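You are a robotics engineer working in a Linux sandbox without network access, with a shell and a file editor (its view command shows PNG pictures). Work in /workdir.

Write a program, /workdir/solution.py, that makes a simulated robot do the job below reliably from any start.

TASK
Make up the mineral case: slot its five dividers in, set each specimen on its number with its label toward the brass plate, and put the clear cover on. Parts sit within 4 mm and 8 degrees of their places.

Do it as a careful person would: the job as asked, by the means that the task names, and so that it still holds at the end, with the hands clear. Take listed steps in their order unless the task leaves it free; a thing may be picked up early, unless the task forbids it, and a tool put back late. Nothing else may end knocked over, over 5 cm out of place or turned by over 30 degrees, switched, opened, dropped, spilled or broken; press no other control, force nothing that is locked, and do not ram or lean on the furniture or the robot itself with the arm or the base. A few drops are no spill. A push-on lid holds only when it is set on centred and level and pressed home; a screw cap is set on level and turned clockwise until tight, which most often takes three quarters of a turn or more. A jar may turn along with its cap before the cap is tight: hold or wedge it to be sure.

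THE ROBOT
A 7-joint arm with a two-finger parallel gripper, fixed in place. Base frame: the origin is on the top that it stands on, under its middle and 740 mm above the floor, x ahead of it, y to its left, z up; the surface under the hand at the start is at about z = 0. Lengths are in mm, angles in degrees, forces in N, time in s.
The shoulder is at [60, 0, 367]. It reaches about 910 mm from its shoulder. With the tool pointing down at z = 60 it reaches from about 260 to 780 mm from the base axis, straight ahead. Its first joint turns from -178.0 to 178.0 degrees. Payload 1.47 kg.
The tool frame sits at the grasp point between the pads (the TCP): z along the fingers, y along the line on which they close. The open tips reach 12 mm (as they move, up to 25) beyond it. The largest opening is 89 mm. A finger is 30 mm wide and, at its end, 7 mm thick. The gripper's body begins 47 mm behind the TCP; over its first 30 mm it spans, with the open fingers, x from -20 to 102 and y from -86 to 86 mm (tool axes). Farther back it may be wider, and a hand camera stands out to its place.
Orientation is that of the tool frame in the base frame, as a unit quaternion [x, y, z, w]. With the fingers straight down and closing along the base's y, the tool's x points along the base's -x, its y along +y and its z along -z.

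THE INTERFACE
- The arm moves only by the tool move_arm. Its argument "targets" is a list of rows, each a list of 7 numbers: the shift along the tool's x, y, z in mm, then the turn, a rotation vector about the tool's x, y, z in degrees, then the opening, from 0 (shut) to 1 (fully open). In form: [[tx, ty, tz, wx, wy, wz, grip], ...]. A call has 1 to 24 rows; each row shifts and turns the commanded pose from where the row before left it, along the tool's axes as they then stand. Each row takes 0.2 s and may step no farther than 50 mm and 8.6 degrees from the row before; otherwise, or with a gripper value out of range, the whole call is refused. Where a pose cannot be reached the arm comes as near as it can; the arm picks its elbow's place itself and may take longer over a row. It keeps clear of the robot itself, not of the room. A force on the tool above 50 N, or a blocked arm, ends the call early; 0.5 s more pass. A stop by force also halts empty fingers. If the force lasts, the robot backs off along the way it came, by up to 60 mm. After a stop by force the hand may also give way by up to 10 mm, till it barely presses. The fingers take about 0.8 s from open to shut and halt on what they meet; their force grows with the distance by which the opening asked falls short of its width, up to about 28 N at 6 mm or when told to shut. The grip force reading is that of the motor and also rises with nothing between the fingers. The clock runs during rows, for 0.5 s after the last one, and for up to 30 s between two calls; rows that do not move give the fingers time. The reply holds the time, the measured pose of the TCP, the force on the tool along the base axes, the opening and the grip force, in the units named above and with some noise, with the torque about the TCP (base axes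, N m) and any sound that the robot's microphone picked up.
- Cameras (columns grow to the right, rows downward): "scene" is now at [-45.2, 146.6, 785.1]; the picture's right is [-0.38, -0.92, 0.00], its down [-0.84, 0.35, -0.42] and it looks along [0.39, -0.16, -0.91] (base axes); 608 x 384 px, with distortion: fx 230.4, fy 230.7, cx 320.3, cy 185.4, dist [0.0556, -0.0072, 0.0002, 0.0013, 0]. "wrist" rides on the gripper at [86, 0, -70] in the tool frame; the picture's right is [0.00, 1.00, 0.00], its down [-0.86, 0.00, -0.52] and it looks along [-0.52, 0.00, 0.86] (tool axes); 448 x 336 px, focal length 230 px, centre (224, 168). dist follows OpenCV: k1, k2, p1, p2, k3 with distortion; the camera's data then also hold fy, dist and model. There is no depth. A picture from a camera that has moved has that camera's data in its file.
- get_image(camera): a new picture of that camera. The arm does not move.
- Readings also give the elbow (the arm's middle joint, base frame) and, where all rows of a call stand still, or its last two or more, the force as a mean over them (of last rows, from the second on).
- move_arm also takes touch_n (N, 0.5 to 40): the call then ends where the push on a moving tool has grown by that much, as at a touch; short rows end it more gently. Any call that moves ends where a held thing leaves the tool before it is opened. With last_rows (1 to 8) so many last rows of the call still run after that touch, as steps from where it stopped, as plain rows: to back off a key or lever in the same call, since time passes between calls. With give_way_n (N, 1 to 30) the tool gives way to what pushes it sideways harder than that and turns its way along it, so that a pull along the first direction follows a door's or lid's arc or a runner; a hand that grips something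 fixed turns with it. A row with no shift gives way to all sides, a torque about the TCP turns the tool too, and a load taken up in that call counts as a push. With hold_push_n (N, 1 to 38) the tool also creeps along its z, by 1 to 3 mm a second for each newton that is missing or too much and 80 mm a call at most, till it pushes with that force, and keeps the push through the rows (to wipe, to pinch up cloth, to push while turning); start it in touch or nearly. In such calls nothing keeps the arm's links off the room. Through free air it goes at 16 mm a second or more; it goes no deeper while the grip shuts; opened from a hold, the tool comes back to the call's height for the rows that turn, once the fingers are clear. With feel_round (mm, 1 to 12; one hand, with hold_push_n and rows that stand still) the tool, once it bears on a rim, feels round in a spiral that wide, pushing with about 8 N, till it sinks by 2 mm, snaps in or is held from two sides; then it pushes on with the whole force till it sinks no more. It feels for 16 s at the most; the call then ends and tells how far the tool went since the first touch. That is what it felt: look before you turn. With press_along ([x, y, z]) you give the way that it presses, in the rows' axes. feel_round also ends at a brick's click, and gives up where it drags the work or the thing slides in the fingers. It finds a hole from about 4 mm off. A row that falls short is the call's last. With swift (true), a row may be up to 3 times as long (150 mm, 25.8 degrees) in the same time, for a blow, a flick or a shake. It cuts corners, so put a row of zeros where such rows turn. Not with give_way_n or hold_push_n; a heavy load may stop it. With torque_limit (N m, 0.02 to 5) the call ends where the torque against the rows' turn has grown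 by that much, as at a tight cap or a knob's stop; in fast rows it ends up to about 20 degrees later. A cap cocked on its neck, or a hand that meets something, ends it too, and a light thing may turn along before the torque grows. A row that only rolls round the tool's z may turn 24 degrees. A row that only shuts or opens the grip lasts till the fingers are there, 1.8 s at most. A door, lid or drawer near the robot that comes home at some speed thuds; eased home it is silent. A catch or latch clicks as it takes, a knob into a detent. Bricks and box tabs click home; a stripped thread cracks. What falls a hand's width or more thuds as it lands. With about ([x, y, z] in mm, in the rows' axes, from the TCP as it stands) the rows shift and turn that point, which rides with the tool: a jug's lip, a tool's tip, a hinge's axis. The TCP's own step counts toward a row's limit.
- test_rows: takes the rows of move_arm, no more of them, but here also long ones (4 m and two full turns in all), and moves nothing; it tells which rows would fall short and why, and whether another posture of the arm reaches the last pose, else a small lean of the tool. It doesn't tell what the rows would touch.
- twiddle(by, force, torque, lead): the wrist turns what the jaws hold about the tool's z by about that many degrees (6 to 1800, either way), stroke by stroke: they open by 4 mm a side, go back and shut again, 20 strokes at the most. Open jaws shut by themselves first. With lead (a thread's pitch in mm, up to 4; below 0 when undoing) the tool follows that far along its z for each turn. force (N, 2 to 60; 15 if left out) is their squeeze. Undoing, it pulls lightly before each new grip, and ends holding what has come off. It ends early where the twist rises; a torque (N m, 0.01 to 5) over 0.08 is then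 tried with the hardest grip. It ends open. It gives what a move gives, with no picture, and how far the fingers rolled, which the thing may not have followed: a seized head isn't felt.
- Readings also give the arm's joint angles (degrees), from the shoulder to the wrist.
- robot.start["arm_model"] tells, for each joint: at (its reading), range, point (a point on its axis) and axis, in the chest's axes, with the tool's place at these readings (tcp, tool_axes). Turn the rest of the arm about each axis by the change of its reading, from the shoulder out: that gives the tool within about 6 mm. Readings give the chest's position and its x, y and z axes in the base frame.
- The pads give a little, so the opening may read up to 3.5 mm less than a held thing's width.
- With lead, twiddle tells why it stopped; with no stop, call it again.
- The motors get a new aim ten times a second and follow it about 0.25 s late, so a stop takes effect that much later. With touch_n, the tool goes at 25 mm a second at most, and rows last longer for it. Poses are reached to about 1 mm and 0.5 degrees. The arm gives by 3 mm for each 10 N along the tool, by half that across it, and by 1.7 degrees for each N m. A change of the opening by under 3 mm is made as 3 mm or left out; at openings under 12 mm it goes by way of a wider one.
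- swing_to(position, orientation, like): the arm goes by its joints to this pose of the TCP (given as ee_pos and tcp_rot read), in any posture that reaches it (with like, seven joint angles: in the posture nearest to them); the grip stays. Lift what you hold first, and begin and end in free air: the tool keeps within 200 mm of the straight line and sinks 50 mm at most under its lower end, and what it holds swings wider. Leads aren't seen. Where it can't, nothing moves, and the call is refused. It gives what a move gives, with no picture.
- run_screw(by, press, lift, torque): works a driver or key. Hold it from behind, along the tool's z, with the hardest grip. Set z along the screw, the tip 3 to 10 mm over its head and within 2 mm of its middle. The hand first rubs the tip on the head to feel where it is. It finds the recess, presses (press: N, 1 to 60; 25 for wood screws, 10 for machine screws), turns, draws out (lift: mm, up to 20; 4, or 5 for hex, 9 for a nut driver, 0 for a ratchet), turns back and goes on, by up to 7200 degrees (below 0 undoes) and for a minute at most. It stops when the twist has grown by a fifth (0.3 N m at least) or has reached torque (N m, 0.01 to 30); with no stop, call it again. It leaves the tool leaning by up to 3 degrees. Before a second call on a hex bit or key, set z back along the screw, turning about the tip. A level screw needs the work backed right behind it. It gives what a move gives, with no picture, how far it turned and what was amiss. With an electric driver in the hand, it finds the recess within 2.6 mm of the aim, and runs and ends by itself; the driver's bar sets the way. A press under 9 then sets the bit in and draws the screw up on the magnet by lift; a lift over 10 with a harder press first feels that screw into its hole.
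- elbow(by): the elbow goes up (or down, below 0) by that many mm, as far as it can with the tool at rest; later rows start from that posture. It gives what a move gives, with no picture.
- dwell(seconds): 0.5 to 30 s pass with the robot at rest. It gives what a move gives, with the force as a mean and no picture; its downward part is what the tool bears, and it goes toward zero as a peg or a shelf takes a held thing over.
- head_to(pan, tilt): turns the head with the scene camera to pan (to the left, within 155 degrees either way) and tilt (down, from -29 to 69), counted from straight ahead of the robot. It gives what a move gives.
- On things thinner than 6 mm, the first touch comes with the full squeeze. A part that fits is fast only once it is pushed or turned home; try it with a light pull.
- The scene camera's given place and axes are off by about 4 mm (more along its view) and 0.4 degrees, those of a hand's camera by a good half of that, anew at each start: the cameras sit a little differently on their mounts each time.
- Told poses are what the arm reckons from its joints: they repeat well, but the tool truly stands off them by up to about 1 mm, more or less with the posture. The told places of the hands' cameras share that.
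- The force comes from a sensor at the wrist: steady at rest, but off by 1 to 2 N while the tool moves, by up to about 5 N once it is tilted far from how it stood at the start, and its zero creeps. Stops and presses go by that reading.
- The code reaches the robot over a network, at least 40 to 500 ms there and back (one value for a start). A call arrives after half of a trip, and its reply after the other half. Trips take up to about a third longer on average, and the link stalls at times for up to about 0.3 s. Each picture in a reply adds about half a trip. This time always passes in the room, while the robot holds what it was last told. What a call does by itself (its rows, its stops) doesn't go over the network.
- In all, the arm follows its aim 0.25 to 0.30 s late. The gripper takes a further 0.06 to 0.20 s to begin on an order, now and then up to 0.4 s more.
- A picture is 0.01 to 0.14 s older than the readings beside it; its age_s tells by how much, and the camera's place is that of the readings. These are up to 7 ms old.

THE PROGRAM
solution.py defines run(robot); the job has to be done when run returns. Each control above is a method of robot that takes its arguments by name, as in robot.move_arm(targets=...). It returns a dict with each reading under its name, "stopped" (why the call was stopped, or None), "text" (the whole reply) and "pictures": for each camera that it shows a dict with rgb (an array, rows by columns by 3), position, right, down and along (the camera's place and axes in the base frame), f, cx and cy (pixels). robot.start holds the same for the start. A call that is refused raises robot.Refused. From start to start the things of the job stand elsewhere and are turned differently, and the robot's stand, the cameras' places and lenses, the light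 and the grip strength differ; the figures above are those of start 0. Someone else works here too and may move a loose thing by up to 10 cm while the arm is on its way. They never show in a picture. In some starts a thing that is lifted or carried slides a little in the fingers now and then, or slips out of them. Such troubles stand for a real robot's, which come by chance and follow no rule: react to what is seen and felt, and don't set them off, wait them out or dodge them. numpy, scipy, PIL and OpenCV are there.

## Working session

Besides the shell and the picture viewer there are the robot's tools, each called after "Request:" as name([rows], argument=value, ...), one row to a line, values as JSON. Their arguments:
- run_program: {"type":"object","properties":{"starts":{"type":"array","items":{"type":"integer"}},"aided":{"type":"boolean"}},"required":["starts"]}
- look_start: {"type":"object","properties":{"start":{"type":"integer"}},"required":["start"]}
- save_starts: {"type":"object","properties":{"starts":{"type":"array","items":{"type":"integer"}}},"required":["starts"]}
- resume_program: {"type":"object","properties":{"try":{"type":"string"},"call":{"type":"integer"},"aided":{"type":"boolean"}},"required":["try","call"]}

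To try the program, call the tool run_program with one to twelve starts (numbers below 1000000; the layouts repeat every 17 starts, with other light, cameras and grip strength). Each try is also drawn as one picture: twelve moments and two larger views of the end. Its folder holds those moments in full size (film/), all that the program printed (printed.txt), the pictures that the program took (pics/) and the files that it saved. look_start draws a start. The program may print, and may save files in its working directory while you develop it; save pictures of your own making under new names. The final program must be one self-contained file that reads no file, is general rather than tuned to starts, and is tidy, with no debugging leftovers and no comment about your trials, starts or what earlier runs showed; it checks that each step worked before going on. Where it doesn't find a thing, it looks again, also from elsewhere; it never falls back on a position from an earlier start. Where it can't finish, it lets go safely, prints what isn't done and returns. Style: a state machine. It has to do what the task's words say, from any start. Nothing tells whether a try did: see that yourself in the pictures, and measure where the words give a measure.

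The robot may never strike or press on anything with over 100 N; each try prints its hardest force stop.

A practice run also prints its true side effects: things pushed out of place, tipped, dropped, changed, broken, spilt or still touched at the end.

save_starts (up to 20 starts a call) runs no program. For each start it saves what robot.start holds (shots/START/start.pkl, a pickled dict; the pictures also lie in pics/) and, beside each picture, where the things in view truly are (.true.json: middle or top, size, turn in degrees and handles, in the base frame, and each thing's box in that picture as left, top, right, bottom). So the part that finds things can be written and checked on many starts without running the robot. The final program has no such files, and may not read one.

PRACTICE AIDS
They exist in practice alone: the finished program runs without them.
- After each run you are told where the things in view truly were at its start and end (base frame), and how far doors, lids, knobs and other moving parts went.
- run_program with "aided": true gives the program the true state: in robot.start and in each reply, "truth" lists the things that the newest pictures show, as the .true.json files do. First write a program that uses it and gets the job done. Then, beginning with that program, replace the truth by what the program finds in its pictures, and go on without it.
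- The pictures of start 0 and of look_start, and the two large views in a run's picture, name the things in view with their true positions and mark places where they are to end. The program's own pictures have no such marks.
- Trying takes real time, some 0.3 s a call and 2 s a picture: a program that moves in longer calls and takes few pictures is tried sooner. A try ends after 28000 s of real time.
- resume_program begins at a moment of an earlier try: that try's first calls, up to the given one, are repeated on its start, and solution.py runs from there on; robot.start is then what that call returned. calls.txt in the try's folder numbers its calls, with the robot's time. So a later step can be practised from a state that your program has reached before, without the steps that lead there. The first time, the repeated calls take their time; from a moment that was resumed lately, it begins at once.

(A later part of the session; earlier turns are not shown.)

Request:
run_program(starts=[6,10,11,15,0,1], aided=true)

```text
start 6: the program ran to its end; ended at 989 s after 531 calls; force stops 0; side effects: none; picture: runs/039_start6/film.png
truly, at the start (base frame, mm): mineral case middle [238.0, 83.0, 5.0], turned -89.0 degrees; short divider middle [396.0, 231.0, 4.0], turned 15.0 degrees; short divider middle [431.0, 86.0, 4.0], turned -6.0 degrees; short divider middle [416.0, 36.0, 4.0], turned 13.0 degrees; short divider middle [430.0, -55.0, 4.0], turned -10.0 degrees; long divider middle [343.0, 80.0, 4.0], turned -89.0 degrees; talc specimen middle [258.0, -140.0, 13.0], turned -112.0 degrees; gypsum specimen middle [354.0, 400.0, 14.0], turned 7.0 degrees; calcite specimen middle [238.0, -278.0, 12.0], turned -11.0 degrees; fluorite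 specimen middle [222.0, 458.0, 12.0], turned -97.0 degrees; apatite specimen middle [271.0, 343.0, 14.0], turned 145.0 degrees; quartz specimen middle [488.0, 451.0, 15.0], turned -10.0 degrees; topaz specimen middle [394.0, 304.0, 14.0], turned 144.0 degrees; corundum specimen middle [78.0, 236.0, 13.0], turned 79.0 degrees; diamond specimen middle [450.0, 537.0, 12.0], turned -172.0 degrees; case cover middle [402.0, -230.0, 28.0], turned -99.0 degrees
truly, at the end (base frame, mm): mineral case middle [238.0, 83.0, 5.0], turned -89.0 degrees; short divider middle [243.0, 156.0, 10.0], turned 1.0 degrees; short divider middle [244.0, 59.0, 10.0], turned -179.0 degrees; short divider middle [243.0, 107.0, 10.0], turned -179.0 degrees; short divider middle [245.0, 11.0, 10.0], turned -179.0 degrees; long divider middle [244.0, 83.0, 10.0], turned -89.0 degrees; talc specimen middle [267.0, 181.0, 26.0], turned -86.0 degrees; gypsum specimen middle [269.0, 131.0, 26.0], turned -90.0 degrees; calcite specimen middle [270.0, 84.0, 24.0], turned -89.0 degrees; fluorite specimen middle [270.0, 36.0, 25.0], turned -89.0 degrees; apatite specimen middle [268.0, -14.0, 27.0], turned -89.0 degrees; feldspar specimen middle [218.0, 179.0, 20.0], turned -89.0 degrees; quartz specimen middle [219.0, 131.0, 21.0], turned -89.0 degrees; topaz specimen middle [220.0, 83.0, 20.0], turned -88.0 degrees; corundum specimen middle [220.0, 34.0, 19.0], turned -89.0 degrees; diamond specimen middle [221.0, -14.0, 26.0], turned -89.0 degrees
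Setback with specimen 6 (feldspar): stopped in row 5: the held thing left the tool; the commanded pose is now the measured one
Setback with specimen 9 (corundum): the held thing left the tool; the commanded pose is now the measured one
Setback with specimen 9 (corundum): it sits askew between the fingers
Setback with specimen 2 (gypsum): the held thing left the tool; the commanded pose is now the measured one
Not done: cover (1 not in place)

start 10: the program ran to its end; ended at 732 s after 470 calls; force stops 0; side effects: none; picture: runs/039_start10/film.png
truly, at the start (base frame, mm): mineral case middle [334.0, 63.0, 4.0], turned -138.0 degrees; short divider middle [550.0, -34.0, 3.0], turned -43.0 degrees; short divider middle [510.0, -77.0, 3.0], turned -43.0 degrees; short divider middle [470.0, -122.0, 3.0], turned -43.0 degrees; short divider middle [430.0, -165.0, 3.0], turned -43.0 degrees; long divider middle [396.0, -41.0, 3.0], turned -132.0 degrees; talc specimen middle [247.0, -127.0, 12.0], turned 52.0 degrees; gypsum specimen middle [641.0, 266.0, 12.0], turned -129.0 degrees; fluorite specimen middle [449.0, 301.0, 11.0], turned 37.0 degrees; apatite specimen middle [548.0, 103.0, 12.0], turned 5.0 degrees; feldspar specimen middle [165.0, -47.0, 12.0], turned 133.0 degrees; quartz specimen middle [516.0, 369.0, 13.0], turned 146.0 degrees; topaz specimen middle [620.0, 36.0, 13.0], turned 19.0 degrees; corundum specimen middle [568.0, 192.0, 12.0], turned 136.0 degrees; diamond specimen middle [751.0, 192.0, 11.0], turned -157.0 degrees; case cover middle [269.0, -322.0, 27.0], turned -117.0 degrees
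truly, at the end (base frame, mm): mineral case middle [334.0, 63.0, 4.0], turned -137.0 degrees; short divider middle [356.0, 74.0, 9.0], turned -48.0 degrees; short divider middle [320.0, 42.0, 9.0], turned -47.0 degrees; short divider middle [286.0, 11.0, 9.0], turned -47.0 degrees; short divider middle [391.0, 106.0, 9.0], turned -47.0 degrees; long divider middle [338.0, 58.0, 9.0], turned -137.0 degrees; talc specimen middle [426.0, 103.0, 25.0], turned -135.0 degrees; gypsum specimen middle [388.0, 73.0, 26.0], turned -137.0 degrees; calcite specimen middle [353.0, 40.0, 17.0], turned -137.0 degrees; fluorite specimen middle [320.0, 9.0, 17.0], turned -138.0 degrees; apatite specimen middle [285.0, -22.0, 18.0], turned -137.0 degrees; feldspar specimen middle [390.0, 142.0, 26.0], turned -135.0 degrees; quartz specimen middle [356.0, 108.0, 27.0], turned -137.0 degrees; topaz specimen middle [321.0, 76.0, 26.0], turned -138.0 degrees; corundum specimen middle [287.0, 45.0, 18.0], turned -137.0 degrees; diamond specimen middle [251.0, 12.0, 17.0], turned -137.0 degrees
Setback with specimen 5 (apatite): the held thing left the tool; the commanded pose is now the measured one
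Not done: cover (1 not in place)

start 11: the program ran to its end; ended at 762 s after 426 calls; force stops 0; side effects: none; picture: runs/039_start11/film.png
truly, at the start (base frame, mm): mineral case middle [168.0, 282.0, 6.0], turned -83.0 degrees; short divider middle [336.0, 391.0, 6.0], turned 8.0 degrees; short divider middle [350.0, 324.0, 6.0], turned 7.0 degrees; short divider middle [357.0, 284.0, 6.0], turned 9.0 degrees; short divider middle [352.0, 238.0, 6.0], turned 9.0 degrees; long divider middle [275.0, 302.0, 6.0], turned -81.0 degrees; talc specimen middle [292.0, 74.0, 15.0], turned 11.0 degrees; gypsum specimen middle [233.0, 678.0, 15.0], turned 93.0 degrees; calcite specimen middle [289.0, -92.0, 14.0], turned 85.0 degrees; fluorite specimen middle [162.0, 702.0, 14.0], turned -152.0 degrees; apatite specimen middle [-62.0, 478.0, 15.0], turned -159.0 degrees; feldspar specimen middle [387.0, 146.0, 15.0], turned -97.0 degrees; quartz specimen middle [236.0, 546.0, 16.0], turned -117.0 degrees; topaz specimen middle [383.0, 607.0, 16.0], turned -25.0 degrees; corundum specimen middle [-33.0, 380.0, 15.0], turned -156.0 degrees; diamond specimen middle [313.0, 447.0, 14.0], turned -84.0 degrees
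truly, at the end (base frame, mm): mineral case middle [194.0, 282.0, 6.0], turned -83.0 degrees; short divider middle [192.0, 355.0, 12.0], turned 7.0 degrees; short divider middle [197.0, 307.0, 12.0], turned 7.0 degrees; short divider middle [203.0, 259.0, 12.0], turned 7.0 degrees; short divider middle [209.0, 212.0, 12.0], turned 7.0 degrees; long divider middle [200.0, 283.0, 12.0], turned -83.0 degrees; talc specimen middle [212.0, 381.0, 29.0], turned -86.0 degrees; gypsum specimen middle [220.0, 334.0, 29.0], turned -83.0 degrees; calcite specimen middle [225.0, 286.0, 27.0], turned -83.0 degrees; fluorite specimen middle [230.0, 238.0, 20.0], turned -83.0 degrees; apatite specimen middle [235.0, 191.0, 21.0], turned -83.0 degrees; feldspar specimen middle [165.0, 376.0, 21.0], turned -84.0 degrees; quartz specimen middle [171.0, 327.0, 30.0], turned -83.0 degrees; topaz specimen middle [177.0, 281.0, 22.0], turned -83.0 degrees; corundum specimen middle [183.0, 233.0, 21.0], turned -83.0 degrees; diamond specimen middle [189.0, 184.0, 20.0], turned -82.0 degrees
Not done: cover (1 not in place)

start 15: the program ran to its end; ended at 657 s after 431 calls; force stops 0; side effects: none; picture: runs/039_start15/film.png
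truly, at the start (base frame, mm): mineral case middle [377.0, 165.0, 2.0], turned 161.0 degrees; short divider middle [559.0, -29.0, 2.0], turned -31.0 degrees; short divider middle [593.0, 32.0, 2.0], turned -18.0 degrees; short divider middle [507.0, -76.0, 2.0], turned -60.0 degrees; short divider middle [412.0, -173.0, 2.0], turned -56.0 degrees; long divider middle [442.0, -24.0, 2.0], turned -130.0 degrees; talc specimen middle [31.0, -234.0, 11.0], turned 129.0 degrees; gypsum specimen middle [655.0, 262.0, 11.0], turned -37.0 degrees; calcite specimen middle [307.0, -158.0, 10.0], turned 123.0 degrees; fluorite specimen middle [292.0, -6.0, 10.0], turned -40.0 degrees; apatite specimen middle [621.0, 189.0, 11.0], turned 83.0 degrees; feldspar specimen middle [223.0, -67.0, 11.0], turned 5.0 degrees; quartz specimen middle [765.0, 335.0, 12.0], turned -33.0 degrees; topaz specimen middle [547.0, 268.0, 12.0], turned -163.0 degrees; corundum specimen middle [646.0, 68.0, 11.0], turned 142.0 degrees; diamond specimen middle [749.0, 185.0, 10.0], turned -89.0 degrees
truly, at the end (base frame, mm): mineral case middle [377.0, 165.0, 2.0], turned 162.0 degrees; short divider middle [352.0, 167.0, 8.0], turned 71.0 degrees; short divider middle [307.0, 182.0, 8.0], turned 72.0 degrees; short divider middle [398.0, 152.0, 8.0], turned -108.0 degrees; short divider middle [444.0, 137.0, 8.0], turned 72.0 degrees; long divider middle [375.0, 160.0, 8.0], turned -18.0 degrees; talc specimen middle [459.0, 105.0, 25.0], turned 161.0 degrees; gypsum specimen middle [416.0, 120.0, 25.0], turned 161.0 degrees; calcite specimen middle [365.0, 136.0, 22.0], turned 162.0 degrees; fluorite specimen middle [321.0, 152.0, 16.0], turned 161.0 degrees; apatite specimen middle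 [276.0, 167.0, 17.0], turned 161.0 degrees; feldspar specimen middle [474.0, 155.0, 24.0], turned 159.0 degrees; quartz specimen middle [426.0, 167.0, 26.0], turned 162.0 degrees; topaz specimen middle [381.0, 182.0, 25.0], turned 162.0 degrees; corundum specimen middle [337.0, 198.0, 17.0], turned 161.0 degrees; diamond specimen middle [291.0, 212.0, 16.0], turned 163.0 degrees
Not done: cover (1 not in place)

start 0: the program ran to its end; ended at 298 s after 184 calls; force stops 0; side effects: none; picture: runs/039_start0/film.png
truly, at the start (base frame, mm): mineral case middle [224.0, 26.0, 9.0], turned -93.0 degrees; short divider middle [413.0, 94.0, 9.0], turned 0.0 degrees; short divider middle [408.0, 66.0, 9.0], turned -2.0 degrees; short divider middle [414.0, -2.0, 9.0], turned -8.0 degrees; short divider middle [406.0, -115.0, 9.0], turned -3.0 degrees; long divider middle [335.0, 4.0, 9.0], turned -90.0 degrees; gypsum specimen middle [320.0, 374.0, 18.0], turned 73.0 degrees; fluorite specimen middle [81.0, 297.0, 17.0], turned -156.0 degrees; apatite specimen middle [360.0, 178.0, 18.0], turned 149.0 degrees; feldspar specimen middle [385.0, -179.0, 18.0], turned 42.0 degrees; quartz specimen middle [168.0, 440.0, 19.0], turned -51.0 degrees; topaz specimen middle [296.0, 300.0, 19.0], turned -89.0 degrees; corundum specimen middle [403.0, 405.0, 18.0], turned 73.0 degrees; diamond specimen middle [493.0, 291.0, 17.0], turned -119.0 degrees; case cover middle [371.0, -326.0, 33.0], turned -2.0 degrees
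truly, at the end (base frame, mm): mineral case middle [224.0, 26.0, 9.0], turned -93.0 degrees; short divider middle [225.0, 50.0, 22.0], turned -3.0 degrees; short divider middle [228.0, 2.0, 15.0], turned -3.0 degrees; short divider middle [227.0, -46.0, 15.0], turned -3.0 degrees; short divider middle [228.0, 98.0, 22.0], turned -3.0 degrees; long divider middle [230.0, 25.0, 27.0], turned -93.0 degrees; talc specimen middle [119.0, -201.0, 18.0], turned 156.0 degrees; gypsum specimen middle [320.0, 374.0, 18.0], turned 73.0 degrees; calcite specimen middle [153.0, -393.0, 17.0], turned -49.0 degrees; fluorite specimen middle [81.0, 297.0, 17.0], turned -156.0 degrees; apatite specimen middle [360.0, 178.0, 18.0], turned 149.0 degrees; feldspar specimen middle [385.0, -179.0, 18.0], turned 42.0 degrees; quartz specimen middle [168.0, 440.0, 19.0], turned -51.0 degrees; topaz specimen middle [296.0, 300.0, 19.0], turned -89.0 degrees; corundum specimen middle [403.0, 405.0, 18.0], turned 73.0 degrees; diamond specimen middle [493.0, 291.0, 17.0], turned -119.0 degrees
Not done: specimens (10 not in place), cover (1 not in place)

start 1: the program ran to its end; ended at 262 s after 173 calls; force stops 0; side effects: none; picture: runs/039_start1/film.png
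truly, at the start (base frame, mm): mineral case middle [257.0, -208.0, 2.0], turned -89.0 degrees; short divider middle [420.0, -83.0, 2.0], turned -15.0 degrees; short divider middle [432.0, -183.0, 2.0], turned 1.0 degrees; short divider middle [424.0, -261.0, 2.0], turned -2.0 degrees; short divider middle [435.0, -303.0, 2.0], turned 1.0 degrees; long divider middle [355.0, -215.0, 2.0], turned -89.0 degrees; talc specimen middle [168.0, -421.0, 11.0], turned -14.0 degrees; gypsum specimen middle [371.0, 131.0, 11.0], turned 92.0 degrees; calcite specimen middle [173.0, -570.0, 10.0], turned -110.0 degrees; fluorite specimen middle [341.0, 322.0, 10.0], turned 69.0 degrees; apatite specimen middle [200.0, 17.0, 11.0], turned 176.0 degrees; feldspar specimen middle [393.0, -376.0, 11.0], turned 83.0 degrees; quartz specimen middle [382.0, 25.0, 12.0], turned 62.0 degrees; topaz specimen middle [416.0, 238.0, 12.0], turned 140.0 degrees; corundum specimen middle [300.0, 1.0, 11.0], turned -78.0 degrees; diamond specimen middle [517.0, 71.0, 9.0], turned -5.0 degrees
truly, at the end (base frame, mm): mineral case middle [257.0, -208.0, 2.0], turned -89.0 degrees; short divider middle [262.0, -136.0, 8.0], turned -178.0 degrees; short divider middle [262.0, -184.0, 8.0], turned 1.0 degrees; short divider middle [270.0, -232.0, 15.0], turned 1.0 degrees; short divider middle [259.0, -280.0, 14.0], turned 2.0 degrees; long divider middle [263.0, -207.0, 20.0], turned -89.0 degrees; talc specimen middle [168.0, -421.0, 11.0], turned -14.0 degrees; gypsum specimen middle [371.0, 131.0, 11.0], turned 92.0 degrees; calcite specimen middle [173.0, -570.0, 10.0], turned -110.0 degrees; fluorite specimen middle [341.0, 322.0, 10.0], turned 69.0 degrees; apatite specimen middle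 [200.0, 17.0, 11.0], turned 176.0 degrees; feldspar specimen middle [393.0, -376.0, 11.0], turned 83.0 degrees; quartz specimen middle [382.0, 25.0, 12.0], turned 62.0 degrees; topaz specimen middle [416.0, 238.0, 12.0], turned 140.0 degrees; corundum specimen middle [300.0, 1.0, 11.0], turned -78.0 degrees; diamond specimen middle [517.0, 71.0, 9.0], turned -5.0 degrees
Not done: specimens (10 not in place), cover (1 not in place)
```

```bash
cd /workdir && cat src/d_fit.py src/e_parts.py; cat t58.py; cat L.py
```

```text
# ---------------------------------------------------------------- fitting edge models to pictures

BRIGHTER, DARKER, EITHER, UNSEEN = 1, -1, 0, 2     # how a thing or its top face stands out at an edge


def prism_edges(outline, bottom, top, silhouette, rim, corner=UNSEEN, foot=None):
    """Edges of an upright prism as (start, end, left face, right face, look as an outline, look between faces)."""
    edges, count = [], len(outline)
    points = np.c_[outline, np.zeros(count)]
    for k in range(count):
        a, b, c = points[k], points[(k + 1) % count], points[(k + 2) % count]
        side, following = unit(np.cross(b - a, UP)), unit(np.cross(c - b, UP))
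        edges.append((a + top * UP, b + top * UP, UP, side, silhouette, rim))
        edges.append((a + bottom * UP, b + bottom * UP, side, -UP, silhouette if foot is None else foot, UNSEEN))
        edges.append((b + bottom * UP, b + top * UP, side, following, silhouette, corner))
    return edges


def patch_edges(outline, height, look):
    """Edges of a flat, level patch."""
    points = np.c_[outline, np.full(len(outline), height)]
    return [(a, b, UP, UP, UNSEEN, look) for a, b in zip(points, np.roll(points, -1, 0))]


class Shape:
    """A thing's edges, cut into short pieces, and the solid boxes (low, high) that can hide them."""

    def __init__(self, edges, solids=(), piece=7.0, scale=1.0, contrast=0.07):
        self.contrast, rows = contrast, []
        for a, b, *rest in edges:
            a, b = scale * np.asarray(a, float), scale * np.asarray(b, float)
            count = max(1, round(np.linalg.norm(b - a) / piece))
            rows += [(a + (b - a) * (k + 0.5) / count, (b - a) / count / 2, *rest) for k in range(count)]
        self.middle, self.half, self.left, self.right, self.outline, self.inner = map(np.array, zip(*rows))
        self.solids = [scale * np.array(solid, float) for solid in solids]


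def edge_evidence(shape, T, picture, pivot, spread, hiders):
    """Looks across every visible piece for steps in colour.

    Gives the pieces' numbers, their motion in pixels per unit of the pose, and the steps' places and strengths.
    """
    eye = apply(inv(T), picture.eye)
    sight = unit(eye - shape.middle)
    left, right = (sight * shape.left).sum(1), (sight * shape.right).sum(1)
    look = np.where((left > 0) & (right > 0), shape.inner, shape.outline)
    sign = np.where(left > 0, look, -look)
    middle, half = apply(T, shape.middle), shape.half @ T[:3, :3].T
    visible = (np.maximum(left, right) > 0.03) & (look != UNSEEN)
    visible &= (middle - picture.eye) @ picture.camera[:3, 2] > 30
    lifted = middle + 0.6 * unit(picture.eye - middle)
    for box in [Box(T, *solid) for solid in shape.solids] + list(hiders):
        visible &= ~box.hides(picture.eye, lifted)
    centre = picture.project(middle)
    along = (picture.project(middle + half) - picture.project(middle - half)) / 2
    visible &= np.linalg.norm(along, axis=1) > 0.7
    visible &= picture.shows(centre[:, None] + along[:, None] * np.array([-0.8, 0.8])[:, None]).all(1)
    index = np.flatnonzero(visible)
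    if not len(index):
        return index, np.zeros((0, 6)), np.zeros((0, 5)), np.zeros((0, 5))
    middle, centre, along, sign = middle[index], centre[index], along[index], sign[index]
    across = unit(along[:, ::-1] * (1, -1))
    axes = pivot[:3, :3].T[:, None]
    motion = np.concatenate([axes + 0 * middle, np.radians(1) * np.cross(axes, middle - pivot[:3, 3])])
    J = ((picture.project(middle + 0.1 * motion) - centre) * across).sum(-1).T / 0.1
    reach = np.clip(2.2 * np.linalg.norm(J * spread, axis=1).max(), 0, 36) + 4
    offsets = np.arange(-np.ceil(reach), np.ceil(reach) + 0.1, 0.5)
    uv = (centre[:, None, None] + along[:, None, None] * np.linspace(-0.9, 0.9, 11)[:, None, None]
          + across[:, None, None] * offsets[:, None])
    profile = picture.sample(picture.rgb, uv, method=cv2.INTER_CUBIC).mean(1)
    slope = ndimage.gaussian_filter1d(profile, 1.2, axis=1, order=1, mode='nearest') * 2
    step = np.where(sign[:, None] == EITHER, np.sqrt((slope ** 2).mean(2)), sign[:, None] * slope.mean(2))
    contrast = step / (ndimage.gaussian_filter1d(profile.mean(2), 3, axis=1, mode='nearest') + 25)
    before, here, after = step[:, :-2], step[:, 1:-1], step[:, 2:]
    peak = (here > before) & (here >= after) & picture.shows(uv[:, 5, 1:-1])
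    strength = np.where(peak, np.maximum(contrast[:, 1:-1], 0), 0)
    strength = strength ** 1.5 / (strength ** 1.5 + shape.contrast ** 1.5)
    place = offsets[1:-1] + 0.25 * (before - after) / np.minimum(before - 2 * here + after, -1e-6)
    best = np.argsort(-strength, axis=1)[:, :5]
    return index, J, np.take_along_axis(place, best, 1) * peak.any(), np.take_along_axis(strength, best, 1)


class Fit:
    """The pose at which a shape's edges agree best with pictures, near a guess.

    spread gives the guess's doubt along and about the pivot's axes. quality is the share of the visible
    edges that were found, count the number of visible pieces, move the way from the guess in the pivot's axes.
    """

    def __init__(self, shape, guess, pictures, spread, pivot=None, hiders=()):
        pivot = guess if pivot is None else pivot
        spread = np.maximum(np.asarray(spread, float), 1e-3)
        self.T, self.quality, self.count, self.move = guess, 0.0, 0, np.zeros(6)
        for starts, window in ((self.scattered, spread), (self.along_axes, spread), (None, np.minimum(spread, 0.6))):
            frame = pivot @ from_vector(self.move)
            found = [edge_evidence(shape, self.T, picture, frame, window, hiders) for picture in pictures]
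            self.pieces, self.J, self.place, self.strength = (np.concatenate(part) for part in zip(*found))
            if len(self.J) < 4:
                return
            moves, blur = starts(spread) if starts else (np.zeros((1, 6)), 0.8)
            for width in np.geomspace(blur, 0.55, 6):
                agree = self.agreement(moves, width)
                share = agree / (agree.sum(-1, keepdims=True) + 0.12) / (0.6 * width + 0.1) ** 2
                normal = np.einsum('cp,pi,pj->cij', share.sum(-1), self.J, self.J) + np.diag(spread ** -2)
                pull = (share * self.place).sum(-1) @ self.J - self.move / spread ** 2
                moves = np.linalg.solve(normal, pull[..., None])[..., 0]
            agree = self.agreement(moves, 0.75).max(-1)
            best = np.argmax(agree.sum(-1) - 0.1 * (((self.move + moves) / spread) ** 2).sum(1))
            self.move = self.move + moves[best]
            self.T = pivot @ from_vector(self.move) @ inv(pivot) @ guess
        self.agree = agree[best]
        self.quality, self.count = self.agree.mean(), len(self.J)

    def agreement(self, moves, width):
        return self.strength * np.exp(-0.5 * ((self.place - (moves @ self.J.T)[..., None]) / width) ** 2)

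    def most_promising(self, moves, blur):
        offsets = np.arange(-45, 45.1, 0.25)
        table = (self.strength[:, None] * np.exp(-0.5 * ((self.place[:, None] - offsets[:, None]) / blur) ** 2)).max(-1)
        column = np.clip(np.rint((moves @ self.J.T + 45) * 4).astype(int), 0, len(offsets) - 1)
        score = table[np.arange(len(self.J)), column].sum(1)
        return np.vstack([np.zeros(6), moves[np.argsort(-score)[:24]]]), blur

    def scattered(self, spread):
        """Starting moves picked from random ones, and how far off they may still be in pixels."""
        reach = np.sqrt(((self.J * spread) ** 2).mean(0))
        blur = np.clip((np.prod(np.maximum(reach, 1)) / 40) ** (1 / max((reach > 1).sum(), 1)), 1.0, 3.5)
        return self.most_promising(np.random.default_rng(1).normal(size=(2000, 6)) * spread, blur)

    def along_axes(self, spread):
        """Starting moves along each axis alone, which find the few edges that fix it."""
        reach = np.abs(self.J * spread).max(0)
        moves = [np.eye(6)[k] * (step * spread[k] - self.move[k]) for k in np.flatnonzero(reach > 0.5)
                 for step in np.linspace(-2.5, 2.5, int(min(reach[k], 14) * 3) + 2)]
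        return np.array([np.zeros(6)] + moves), 1.0


# ---------------------------------------------------------------- the parts (each frame lies under the part's middle)

PITCH, FLOOR, WALL_TOP = 48.0, 6.0, 19.0
WELL, WALLS, PLINTH = (-118.3, -46.4, 118.3, 46.4), (-127.8, -55.8, 127.8, 55.8), (-136.2, -76.2, 136.2, 64.2)
WALL_CHAMFER, BRASS_PLATE = 2.8, (-50.0, -73.8, 50.0, -61.6)
DIGITS = np.array([(-96.08, 22.56), (-48.27, 23.16), (0.73, 23.81), (48.84, 23.38), (95.40, 23.98),
                   (-96.72, -24.09), (-47.92, -20.81), (-0.40, -23.91), (47.85, -23.55), (96.55, -24.51)])
DIVIDER_HEIGHT, DIVIDER_HALF = 18.0, 1.5
HALF_LENGTH = {'short': 49.7, 'long': 121.7}
NOTCHES = {'short': ((0,), 14), 'long': ((-72, -24, 24, 72), 4)}    # their places along a divider, and a height in them
BASE_HALF, BASE_HEIGHT, BASE_SIDE, CRYSTAL_Y = 21.0, 12.0, 11.0, 5.0
LABEL, LABEL_Y = (-20.0, -20.0, 20.0, -10.0), -15.0
COVER, COVER_TOP, KNOB_RADIUS, KNOB_TOP = (-131.5, -59.5, 131.5, 59.5), 43.5, 10.7, 66.0

# Each mineral's name, the colour of its crystal against the label's paper (log of red/green, green/blue and
# brightness) and the ink on its label in three bands from left to right.
MINERALS = (
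    ('talc', (-0.03, 0.03, -0.1), '13686410000374137522574585443246545530'
     '00385111111485115866852583101385000100' '14695111124697432699522584111267434530'),
    ('gypsum', (0.06, 0.12, -0.1), '13321002333202321321123332233322333320'
     '02552036325425843764555565662567988961' '02442013433234344555545543442345633641'),
    ('calcite', (0.33, 0.5, -0.3), '02331002333231133443223332331231243320'
     '02473048312268874951277123771671495320' '13442014544226632542235553454564464320'),
    ('fluorite', (0.19, -0.55, -0.5), '01221121123332333223332312222122123210'
     '36861386468326747985379967656365266420' '02431244445324435545554555434444333320'),
    ('apatite', (-0.79, 0.0, -0.6), '03441023113332112422422411321331244331'
     '15564016887478565788724833831761496420' '15531012673266564477446755644664465431'),
    ('feldspar', (0.26, 0.03, -0.2), '01221121123333333343233333222322332221'
     '27762386479657845877977879877998797851' '02321244455555645777667767765564455531'),
    ('quartz', (0.04, 0.03, -0.5), '01200001478312332121122221221121122220'
     '04731037636879458588885887951473267420' '24783126757667237438952786874685446851'),
    ('topaz', (0.11, 0.74, -0.35), '14555200026412565553463113532365675431'
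     '26666200038526831277796575786851256310' '15665201468755765664586575368521356851'),
    ('corundum', (0.77, -0.16, -0.8), '01100111111111111111111122211121111110'
     '37841543474467777755788887458846899983' '13310233222323333323444344443422343231'),
    ('diamond', (-0.08, 0.03, -1.0), '02211210122212221122222212211212222210'
     '03646562264577668758988884377868874650' '12312331144433335434434434433422343310'),
)

# Each crystal's height, the height up to which its sides stand upright, and the ways to pinch it:
# the turn of the closing line from the specimen's y, the width there, and how much less steady that grip is.
CRYSTALS = (
    (37, 20, ((0, 23.5, 0.5), (90, 26, 0.5))),
    (37, 26, ((0, 14.5, 0),)),
    (34, 26, ((0, 20.5, 0),)),
    (34, 26, ((0, 22, 0), (90, 22, 0))),
    (37, 26, ((90, 21, 0), (30, 21, 0.3), (150, 21, 0.3))),
    (37, 26, ((0, 19, 0), (90, 24, 0))),
    (39, 23, ((90, 18, 0), (30, 18, 0.3), (150, 18, 0.3))),
    (38, 23, ((0, 17.5, 0), (90, 22, 2))),
    (36, 23, ((90, 21.5, 0), (30, 21.5, 0.3), (150, 21.5, 0.3))),
    (34, 19, ((0, 23, 0.5), (90, 28, 0.5))),
)


def slab(outline, bottom, top):
    return (*outline[:2], bottom), (*outline[2:], top)


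def wall_slabs(inset=0.0):
    (x0, y0, x1, y1), (left, front, right, back) = WALLS, WELL
    walls = np.array([(x0, y0, x1, front), (x0, back, x1, y1), (x0, y0, left, y1), (right, y0, x1, y1)])
    return [slab(wall, FLOOR, WALL_TOP - 2 * inset) for wall in walls + inset * np.array([1, 1, -1, -1])]


def make_shapes(scale):
    """The edge models of all kinds of part."""
    h, behind = BASE_HALF, LABEL[3] + 1
    label = patch_edges(oblong(*LABEL), BASE_HEIGHT, BRIGHTER)
    base = prism_edges([(-h, -h), (h, -h), (h, behind), (h, h), (-h, h), (-h, behind)], 0, BASE_SIDE, DARKER, BRIGHTER)
    clear_of_label = [edge for edge in base if min(edge[0][2], edge[1][2]) == 0 or max(edge[0][1], edge[1][1]) > behind]
    shapes = {'specimen': Shape(clear_of_label + label, [slab((-10, -4, 10, 14), BASE_HEIGHT, 34)], 6, scale, 0.05)}
    shapes['label'] = Shape(label, shapes['specimen'].solids, 5, scale)
    t, top = DIVIDER_HALF + 0.08, DIVIDER_HEIGHT - 0.2
    for kind, half in HALF_LENGTH.items():
        edges = prism_edges(oblong(-half, -t, half, t), 0, top, EITHER, BRIGHTER)
        if kind == 'short':
            edges += patch_edges(oblong(-2.6, -t, 2.6, t), top, DARKER)[1::2]
        shapes[kind] = Shape(edges, (), 9, scale)
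    knob_rim = prism_edges(circle(KNOB_RADIUS), COVER_TOP, KNOB_TOP, EITHER, EITHER)[::3]
    shapes['cover'] = Shape(patch_edges(oblong(*COVER), COVER_TOP, EITHER) + knob_rim, (), 14, scale, contrast=0.025)
    shapes['case'] = case_shape(scale)
    return shapes


def case_shape(scale, digits=(), dividers=(), veiled=False):
    """The case's edge model, with outlines of digits on its floor and the tops of the dividers that are in."""
    edges = prism_edges(oblong(*PLINTH), 0, FLOOR - 0.5, EITHER, UNSEEN)
    edges += prism_edges(oblong(*WELL)[::-1], FLOOR, WALL_TOP - WALL_CHAMFER, DARKER, UNSEEN)
    edges += patch_edges(oblong(*BRASS_PLATE), FLOOR + 0.4, EITHER)
    for outline in digits:
        edges += patch_edges(outline, FLOOR, DARKER)
    solids = wall_slabs(1.2)
    for part in dividers:
        x, y, _ = apply(seat_in_case(part.kind, part.number, 1.0), corners(*part.slabs()[0])).T
        outline = x.min(), y.min(), x.max(), y.max()
        edges += patch_edges(oblong(*outline), FLOOR + DIVIDER_HEIGHT, BRIGHTER)[part.kind == 'short'::2]
        solids.append(slab(outline, FLOOR, FLOOR + DIVIDER_HEIGHT))
    return Shape(edges, solids, 9, scale, contrast=0.03 if veiled else 0.07)


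class Part:
    """A loose part: where it stands, where it belongs (its seat's number) and how far it has got."""

    def __init__(self, kind, T):
        self.kind, self.T = kind, T
        self.number = 0 if kind in ('long', 'cover') else None
        self.pictures = []      # close views of it where it stands now
        self.seated = False
        self.fallen = False     # whether it lies otherwise than upright on the bench or in its seat
        self.failures = 0
        self.shunned = []       # grips that have not worked

    def __str__(self):
        if self.kind == 'specimen':
            return 'a specimen' if self.number is None else f'specimen {self.number + 1} ({MINERALS[self.number][0]})'
        return 'the cover' if self.kind == 'cover' else f'a {self.kind} divider'

    def slabs(self):
        """The part's bulk as boxes (low, high) in its own frame; the first is the one that it stands on."""
        if self.kind == 'specimen':
            top = 39 if self.number is None else CRYSTALS[self.number][0]
            return [slab((-BASE_HALF, -BASE_HALF, BASE_HALF, BASE_HALF), 0, BASE_HEIGHT),
                    slab((-13.5, CRYSTAL_Y - 11, 13.5, CRYSTAL_Y + 11), BASE_HEIGHT, top)]
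        if self.kind == 'cover':
            return [slab(COVER, 0, COVER_TOP), slab((-11, -11, 11, 11), COVER_TOP, KNOB_TOP)]
        half = HALF_LENGTH[self.kind]
        return [slab((-half, -DIVIDER_HALF, half, DIVIDER_HALF), 0, DIVIDER_HEIGHT)]

    def boxes(self, T=None):
        return [Box(self.T if T is None else T, *bulk) for bulk in self.slabs()]

    def outline(self):
        """Points all round the part, in its own frame."""
        rims = [[(x, y, z) for x, y in oblong(*low[:2], *high[:2])]
                for low, high in self.slabs() for z in np.linspace(low[2], high[2], 2 + (high[2] - low[2] > 30))]
        sides = [side for rim in rims for side in sides_of(np.array(rim))]
        return np.vstack([np.linspace(a, b, int(np.linalg.norm(b - a) / 15) + 1, endpoint=False) for a, b in sides])

    def lowest(self, T):
        return apply(T, self.outline())[:, 2].min()


def seat_in_case(kind, number, scale):
    """Where a part belongs, in the case's frame."""
    if kind == 'short':
        return upright((number - 1.5) * PITCH * scale, 0, FLOOR, 90)
    if kind == 'specimen':
        return upright((number % 5 - 2) * PITCH * scale, (0.5 - number // 5) * PITCH * scale, FLOOR)
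    return upright(0, 0, FLOOR)
from t57 import *
def perches(part,h=15):
    half=np.array(part.slabs()[0][1][:2]); out=[upright(0,0,11)]
    for axis in (0,1):
        for side in (1,-1):
            if half[axis]>h:
                hinge=pose(p=np.eye(3)[axis]*half[axis]*side)
                out.append(pose(p=-np.eye(3)[axis]*side*(6 if part.kind=='specimen' else 3))@hinge@pose(rot(1-axis,side*(1-2*axis)*np.degrees(np.arcsin(h/2/half[axis]))))@inv(hinge))
    return out
def test(S,part,pics):
    shape=S.shapes['label' if part.kind=='specimen' else part.kind]; seat=S.seat(part); hid=S.hiders(part); td=TURN_DOUBT[part.kind]
    lv=Fit(shape,seat,pics,(1,1,.3,0,0,td),hiders=hid)
    ps=[Fit(shape,seat@T,pics,(1.5,1.5,.7,td/2,td/2,td),hiders=hid) for T in perches(part)]
    return lv,ps
if __name__=='__main__':
    f='runs/038_start221/state0492.pkl'; S,q=world(f); d=load(f); S.shapes=make_shapes(S.scale); S.digits=d['digits']
    for p in S.parts:
        if p.kind=='specimen': p.seated=True; S.place(p,S.seat(p))
    pics=[fpic('runs/037_start221',n,30,d['mount']) for n in (557,560,562,564,567)]
    for P in pics[::-1]: print(S.follow_case(P),S.case[:3,3])
    print([(T[:3,3],Part('specimen',0).lowest(T)) for T in perches(Part('specimen',0))])
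    for sel in ([0],[0,1],[0,1,2],[0,1,2,3]):
        print(sel)
        for p in S.seated():
            lv,ps=test(S,p,[pics[i] for i in sel]); print('  ',str(p)[:14],'%.2f'%lv.quality,lv.count,np.array([f.quality for f in ps]),'<<<' if max(f.quality for f in ps)>lv.quality else '')
import build, pickle, json, glob, sys, time
exec(compile(build.lib(),'lib','exec'))
from mont import mont
np.set_printoptions(precision=2,suppress=True,linewidth=200)
def show(colour): return np.clip(np.exp(colour)-6,0,255).astype(np.uint8)[::-1,:,::-1].copy()
def truth(s):
    T={}
    for c in ('scene','wrist'):
        for t in json.load(open(f'/workdir/shots/{s}/pics/000_{c}.true.json'))['things']: T[(t['name'],tuple(t['centre']))]=t
    return list(T.values())
def runs(): return sorted(glob.glob('/workdir/runs/*/pics.pkl'))[3:] if 0 else [f for f in sorted(glob.glob('/workdir/runs/*/pics.pkl')) if int(f.split('/')[-2][:3])>=9]
def load(f): return pickle.load(open(f,'rb'))
def name(f): return f.split('start')[1].split('/')[0]
def draw(P,shape,T,fit=None,size=80,px=320,centre=None):
    c=P.project(apply(T,shape.middle.mean(0) if centre is None else centre)[None])[0]; k=px/size
    A=np.array([[k,0,px/2-k*c[0]],[0,k,px/2-k*c[1]]]); im=cv2.warpAffine(np.uint8(255*(P.rgb[:,:,::-1]/255)**.75),A,(px,px),flags=cv2.INTER_CUBIC)
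    idx=fit.pieces if fit is not None and fit.count else edge_evidence(shape,T,P,T,np.zeros(6),())[0]
    ag=dict(zip(fit.pieces,fit.agree)) if fit is not None and fit.count else {}
    for i in idx:
        a,b=P.project(apply(T,[shape.middle[i]-.35*shape.half[i],shape.middle[i]+.35*shape.half[i]]))@A[:,:2].T+A[:,2]
        cv2.line(im,np.int32(a*16),np.int32(b*16),(0,255,0) if ag.get(i,1)>.4 else (0,0,255),1,cv2.LINE_AA,4)
    return im
def text(im,s,row=0): cv2.putText(im,s,(2,12+14*row),0,.45,(0,255,255)); return im
def cal(): return pickle.load(open('/workdir/cal.pkl','rb'))
import re
class Run:
    def __init__(s,d):
        s.d=d=glob.glob('/workdir/runs/'+d+'*')[0]; s.rec=sum((load(f) for f in sorted(glob.glob(d+'/rec*.pkl'))),[]); s.log=open(d+'/log.txt').read()
        s.states={int(f[-8:-4]):load(f) for f in sorted(glob.glob(d+'/state*.pkl'))}
        s.st=s.states[min(s.states)] if s.states else None
        s.mount=s.st['mount'] if s.st else np.eye(4)
    def state(s,n): return s.states[max([k for k in s.states if k<=n] or [min(s.states)])]
    def reading(s,n):
        while 'ee_pos' not in s.rec[n][2]: n-=1
        return s.rec[n][2]
    def tool(s,n): r=s.reading(n); return pose(Rotation.from_quat(r['tcp_rot']).as_matrix(),r['ee_pos'])
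    def pic(s,n): return Picture(s.rec[n][2]['pictures']['wrist'],s.mount,s.reading(n)['finger_gap'])
    def pics(s): return [n for n,r in enumerate(s.rec) if r[0]=='get_image']
    def calls(s,word): return [int(m) for m in re.findall(r'(?m)^\[(\d+)\] +'+word,s.log)]
    def truth(s,n): return s.rec[n][2].get('truth',[])
def log(*a): pass
def world(f):
    d=load(f); S=Scene.__new__(Scene); S.room=room=Room(d['bench']); room.slack=0; room.leaflet.__dict__=d['leaflet']; S.scale=d['scale']; room.set_pegs(); S.parts=[]
    fix=lambda T:upright(*T[:3,3],yaw_of(T))
    S.case=fix(d['case']); S.place_case(S.case)
    for k,n,T,seated in d['parts']:
        p=Part(k,fix(T)); p.number=n; p.seated=seated; S.parts.append(p); S.place(p,p.T)
    for p,f in zip(S.parts,d.get("fallen",[])):
        if f: p.fallen=True; S.place(p,[T for k,n,T,_ in d["parts"]][S.parts.index(p)])
    return S,d["q"]
def crop(P,pt,mm,px=360):
    pt=np.array(pt,float); c=P.project(pt[None])[0]; size=mm*230/np.linalg.norm(P.eye-pt); k=px/size
    A=np.array([[k,0,px/2-k*c[0]],[0,k,px/2-k*c[1]]]); return cv2.warpAffine(np.uint8(255*(P.rgb[:,:,::-1]/255)**.85),A,(px,px),flags=cv2.INTER_CUBIC)
def err_case(*a): pass
def err(*a): pass
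```

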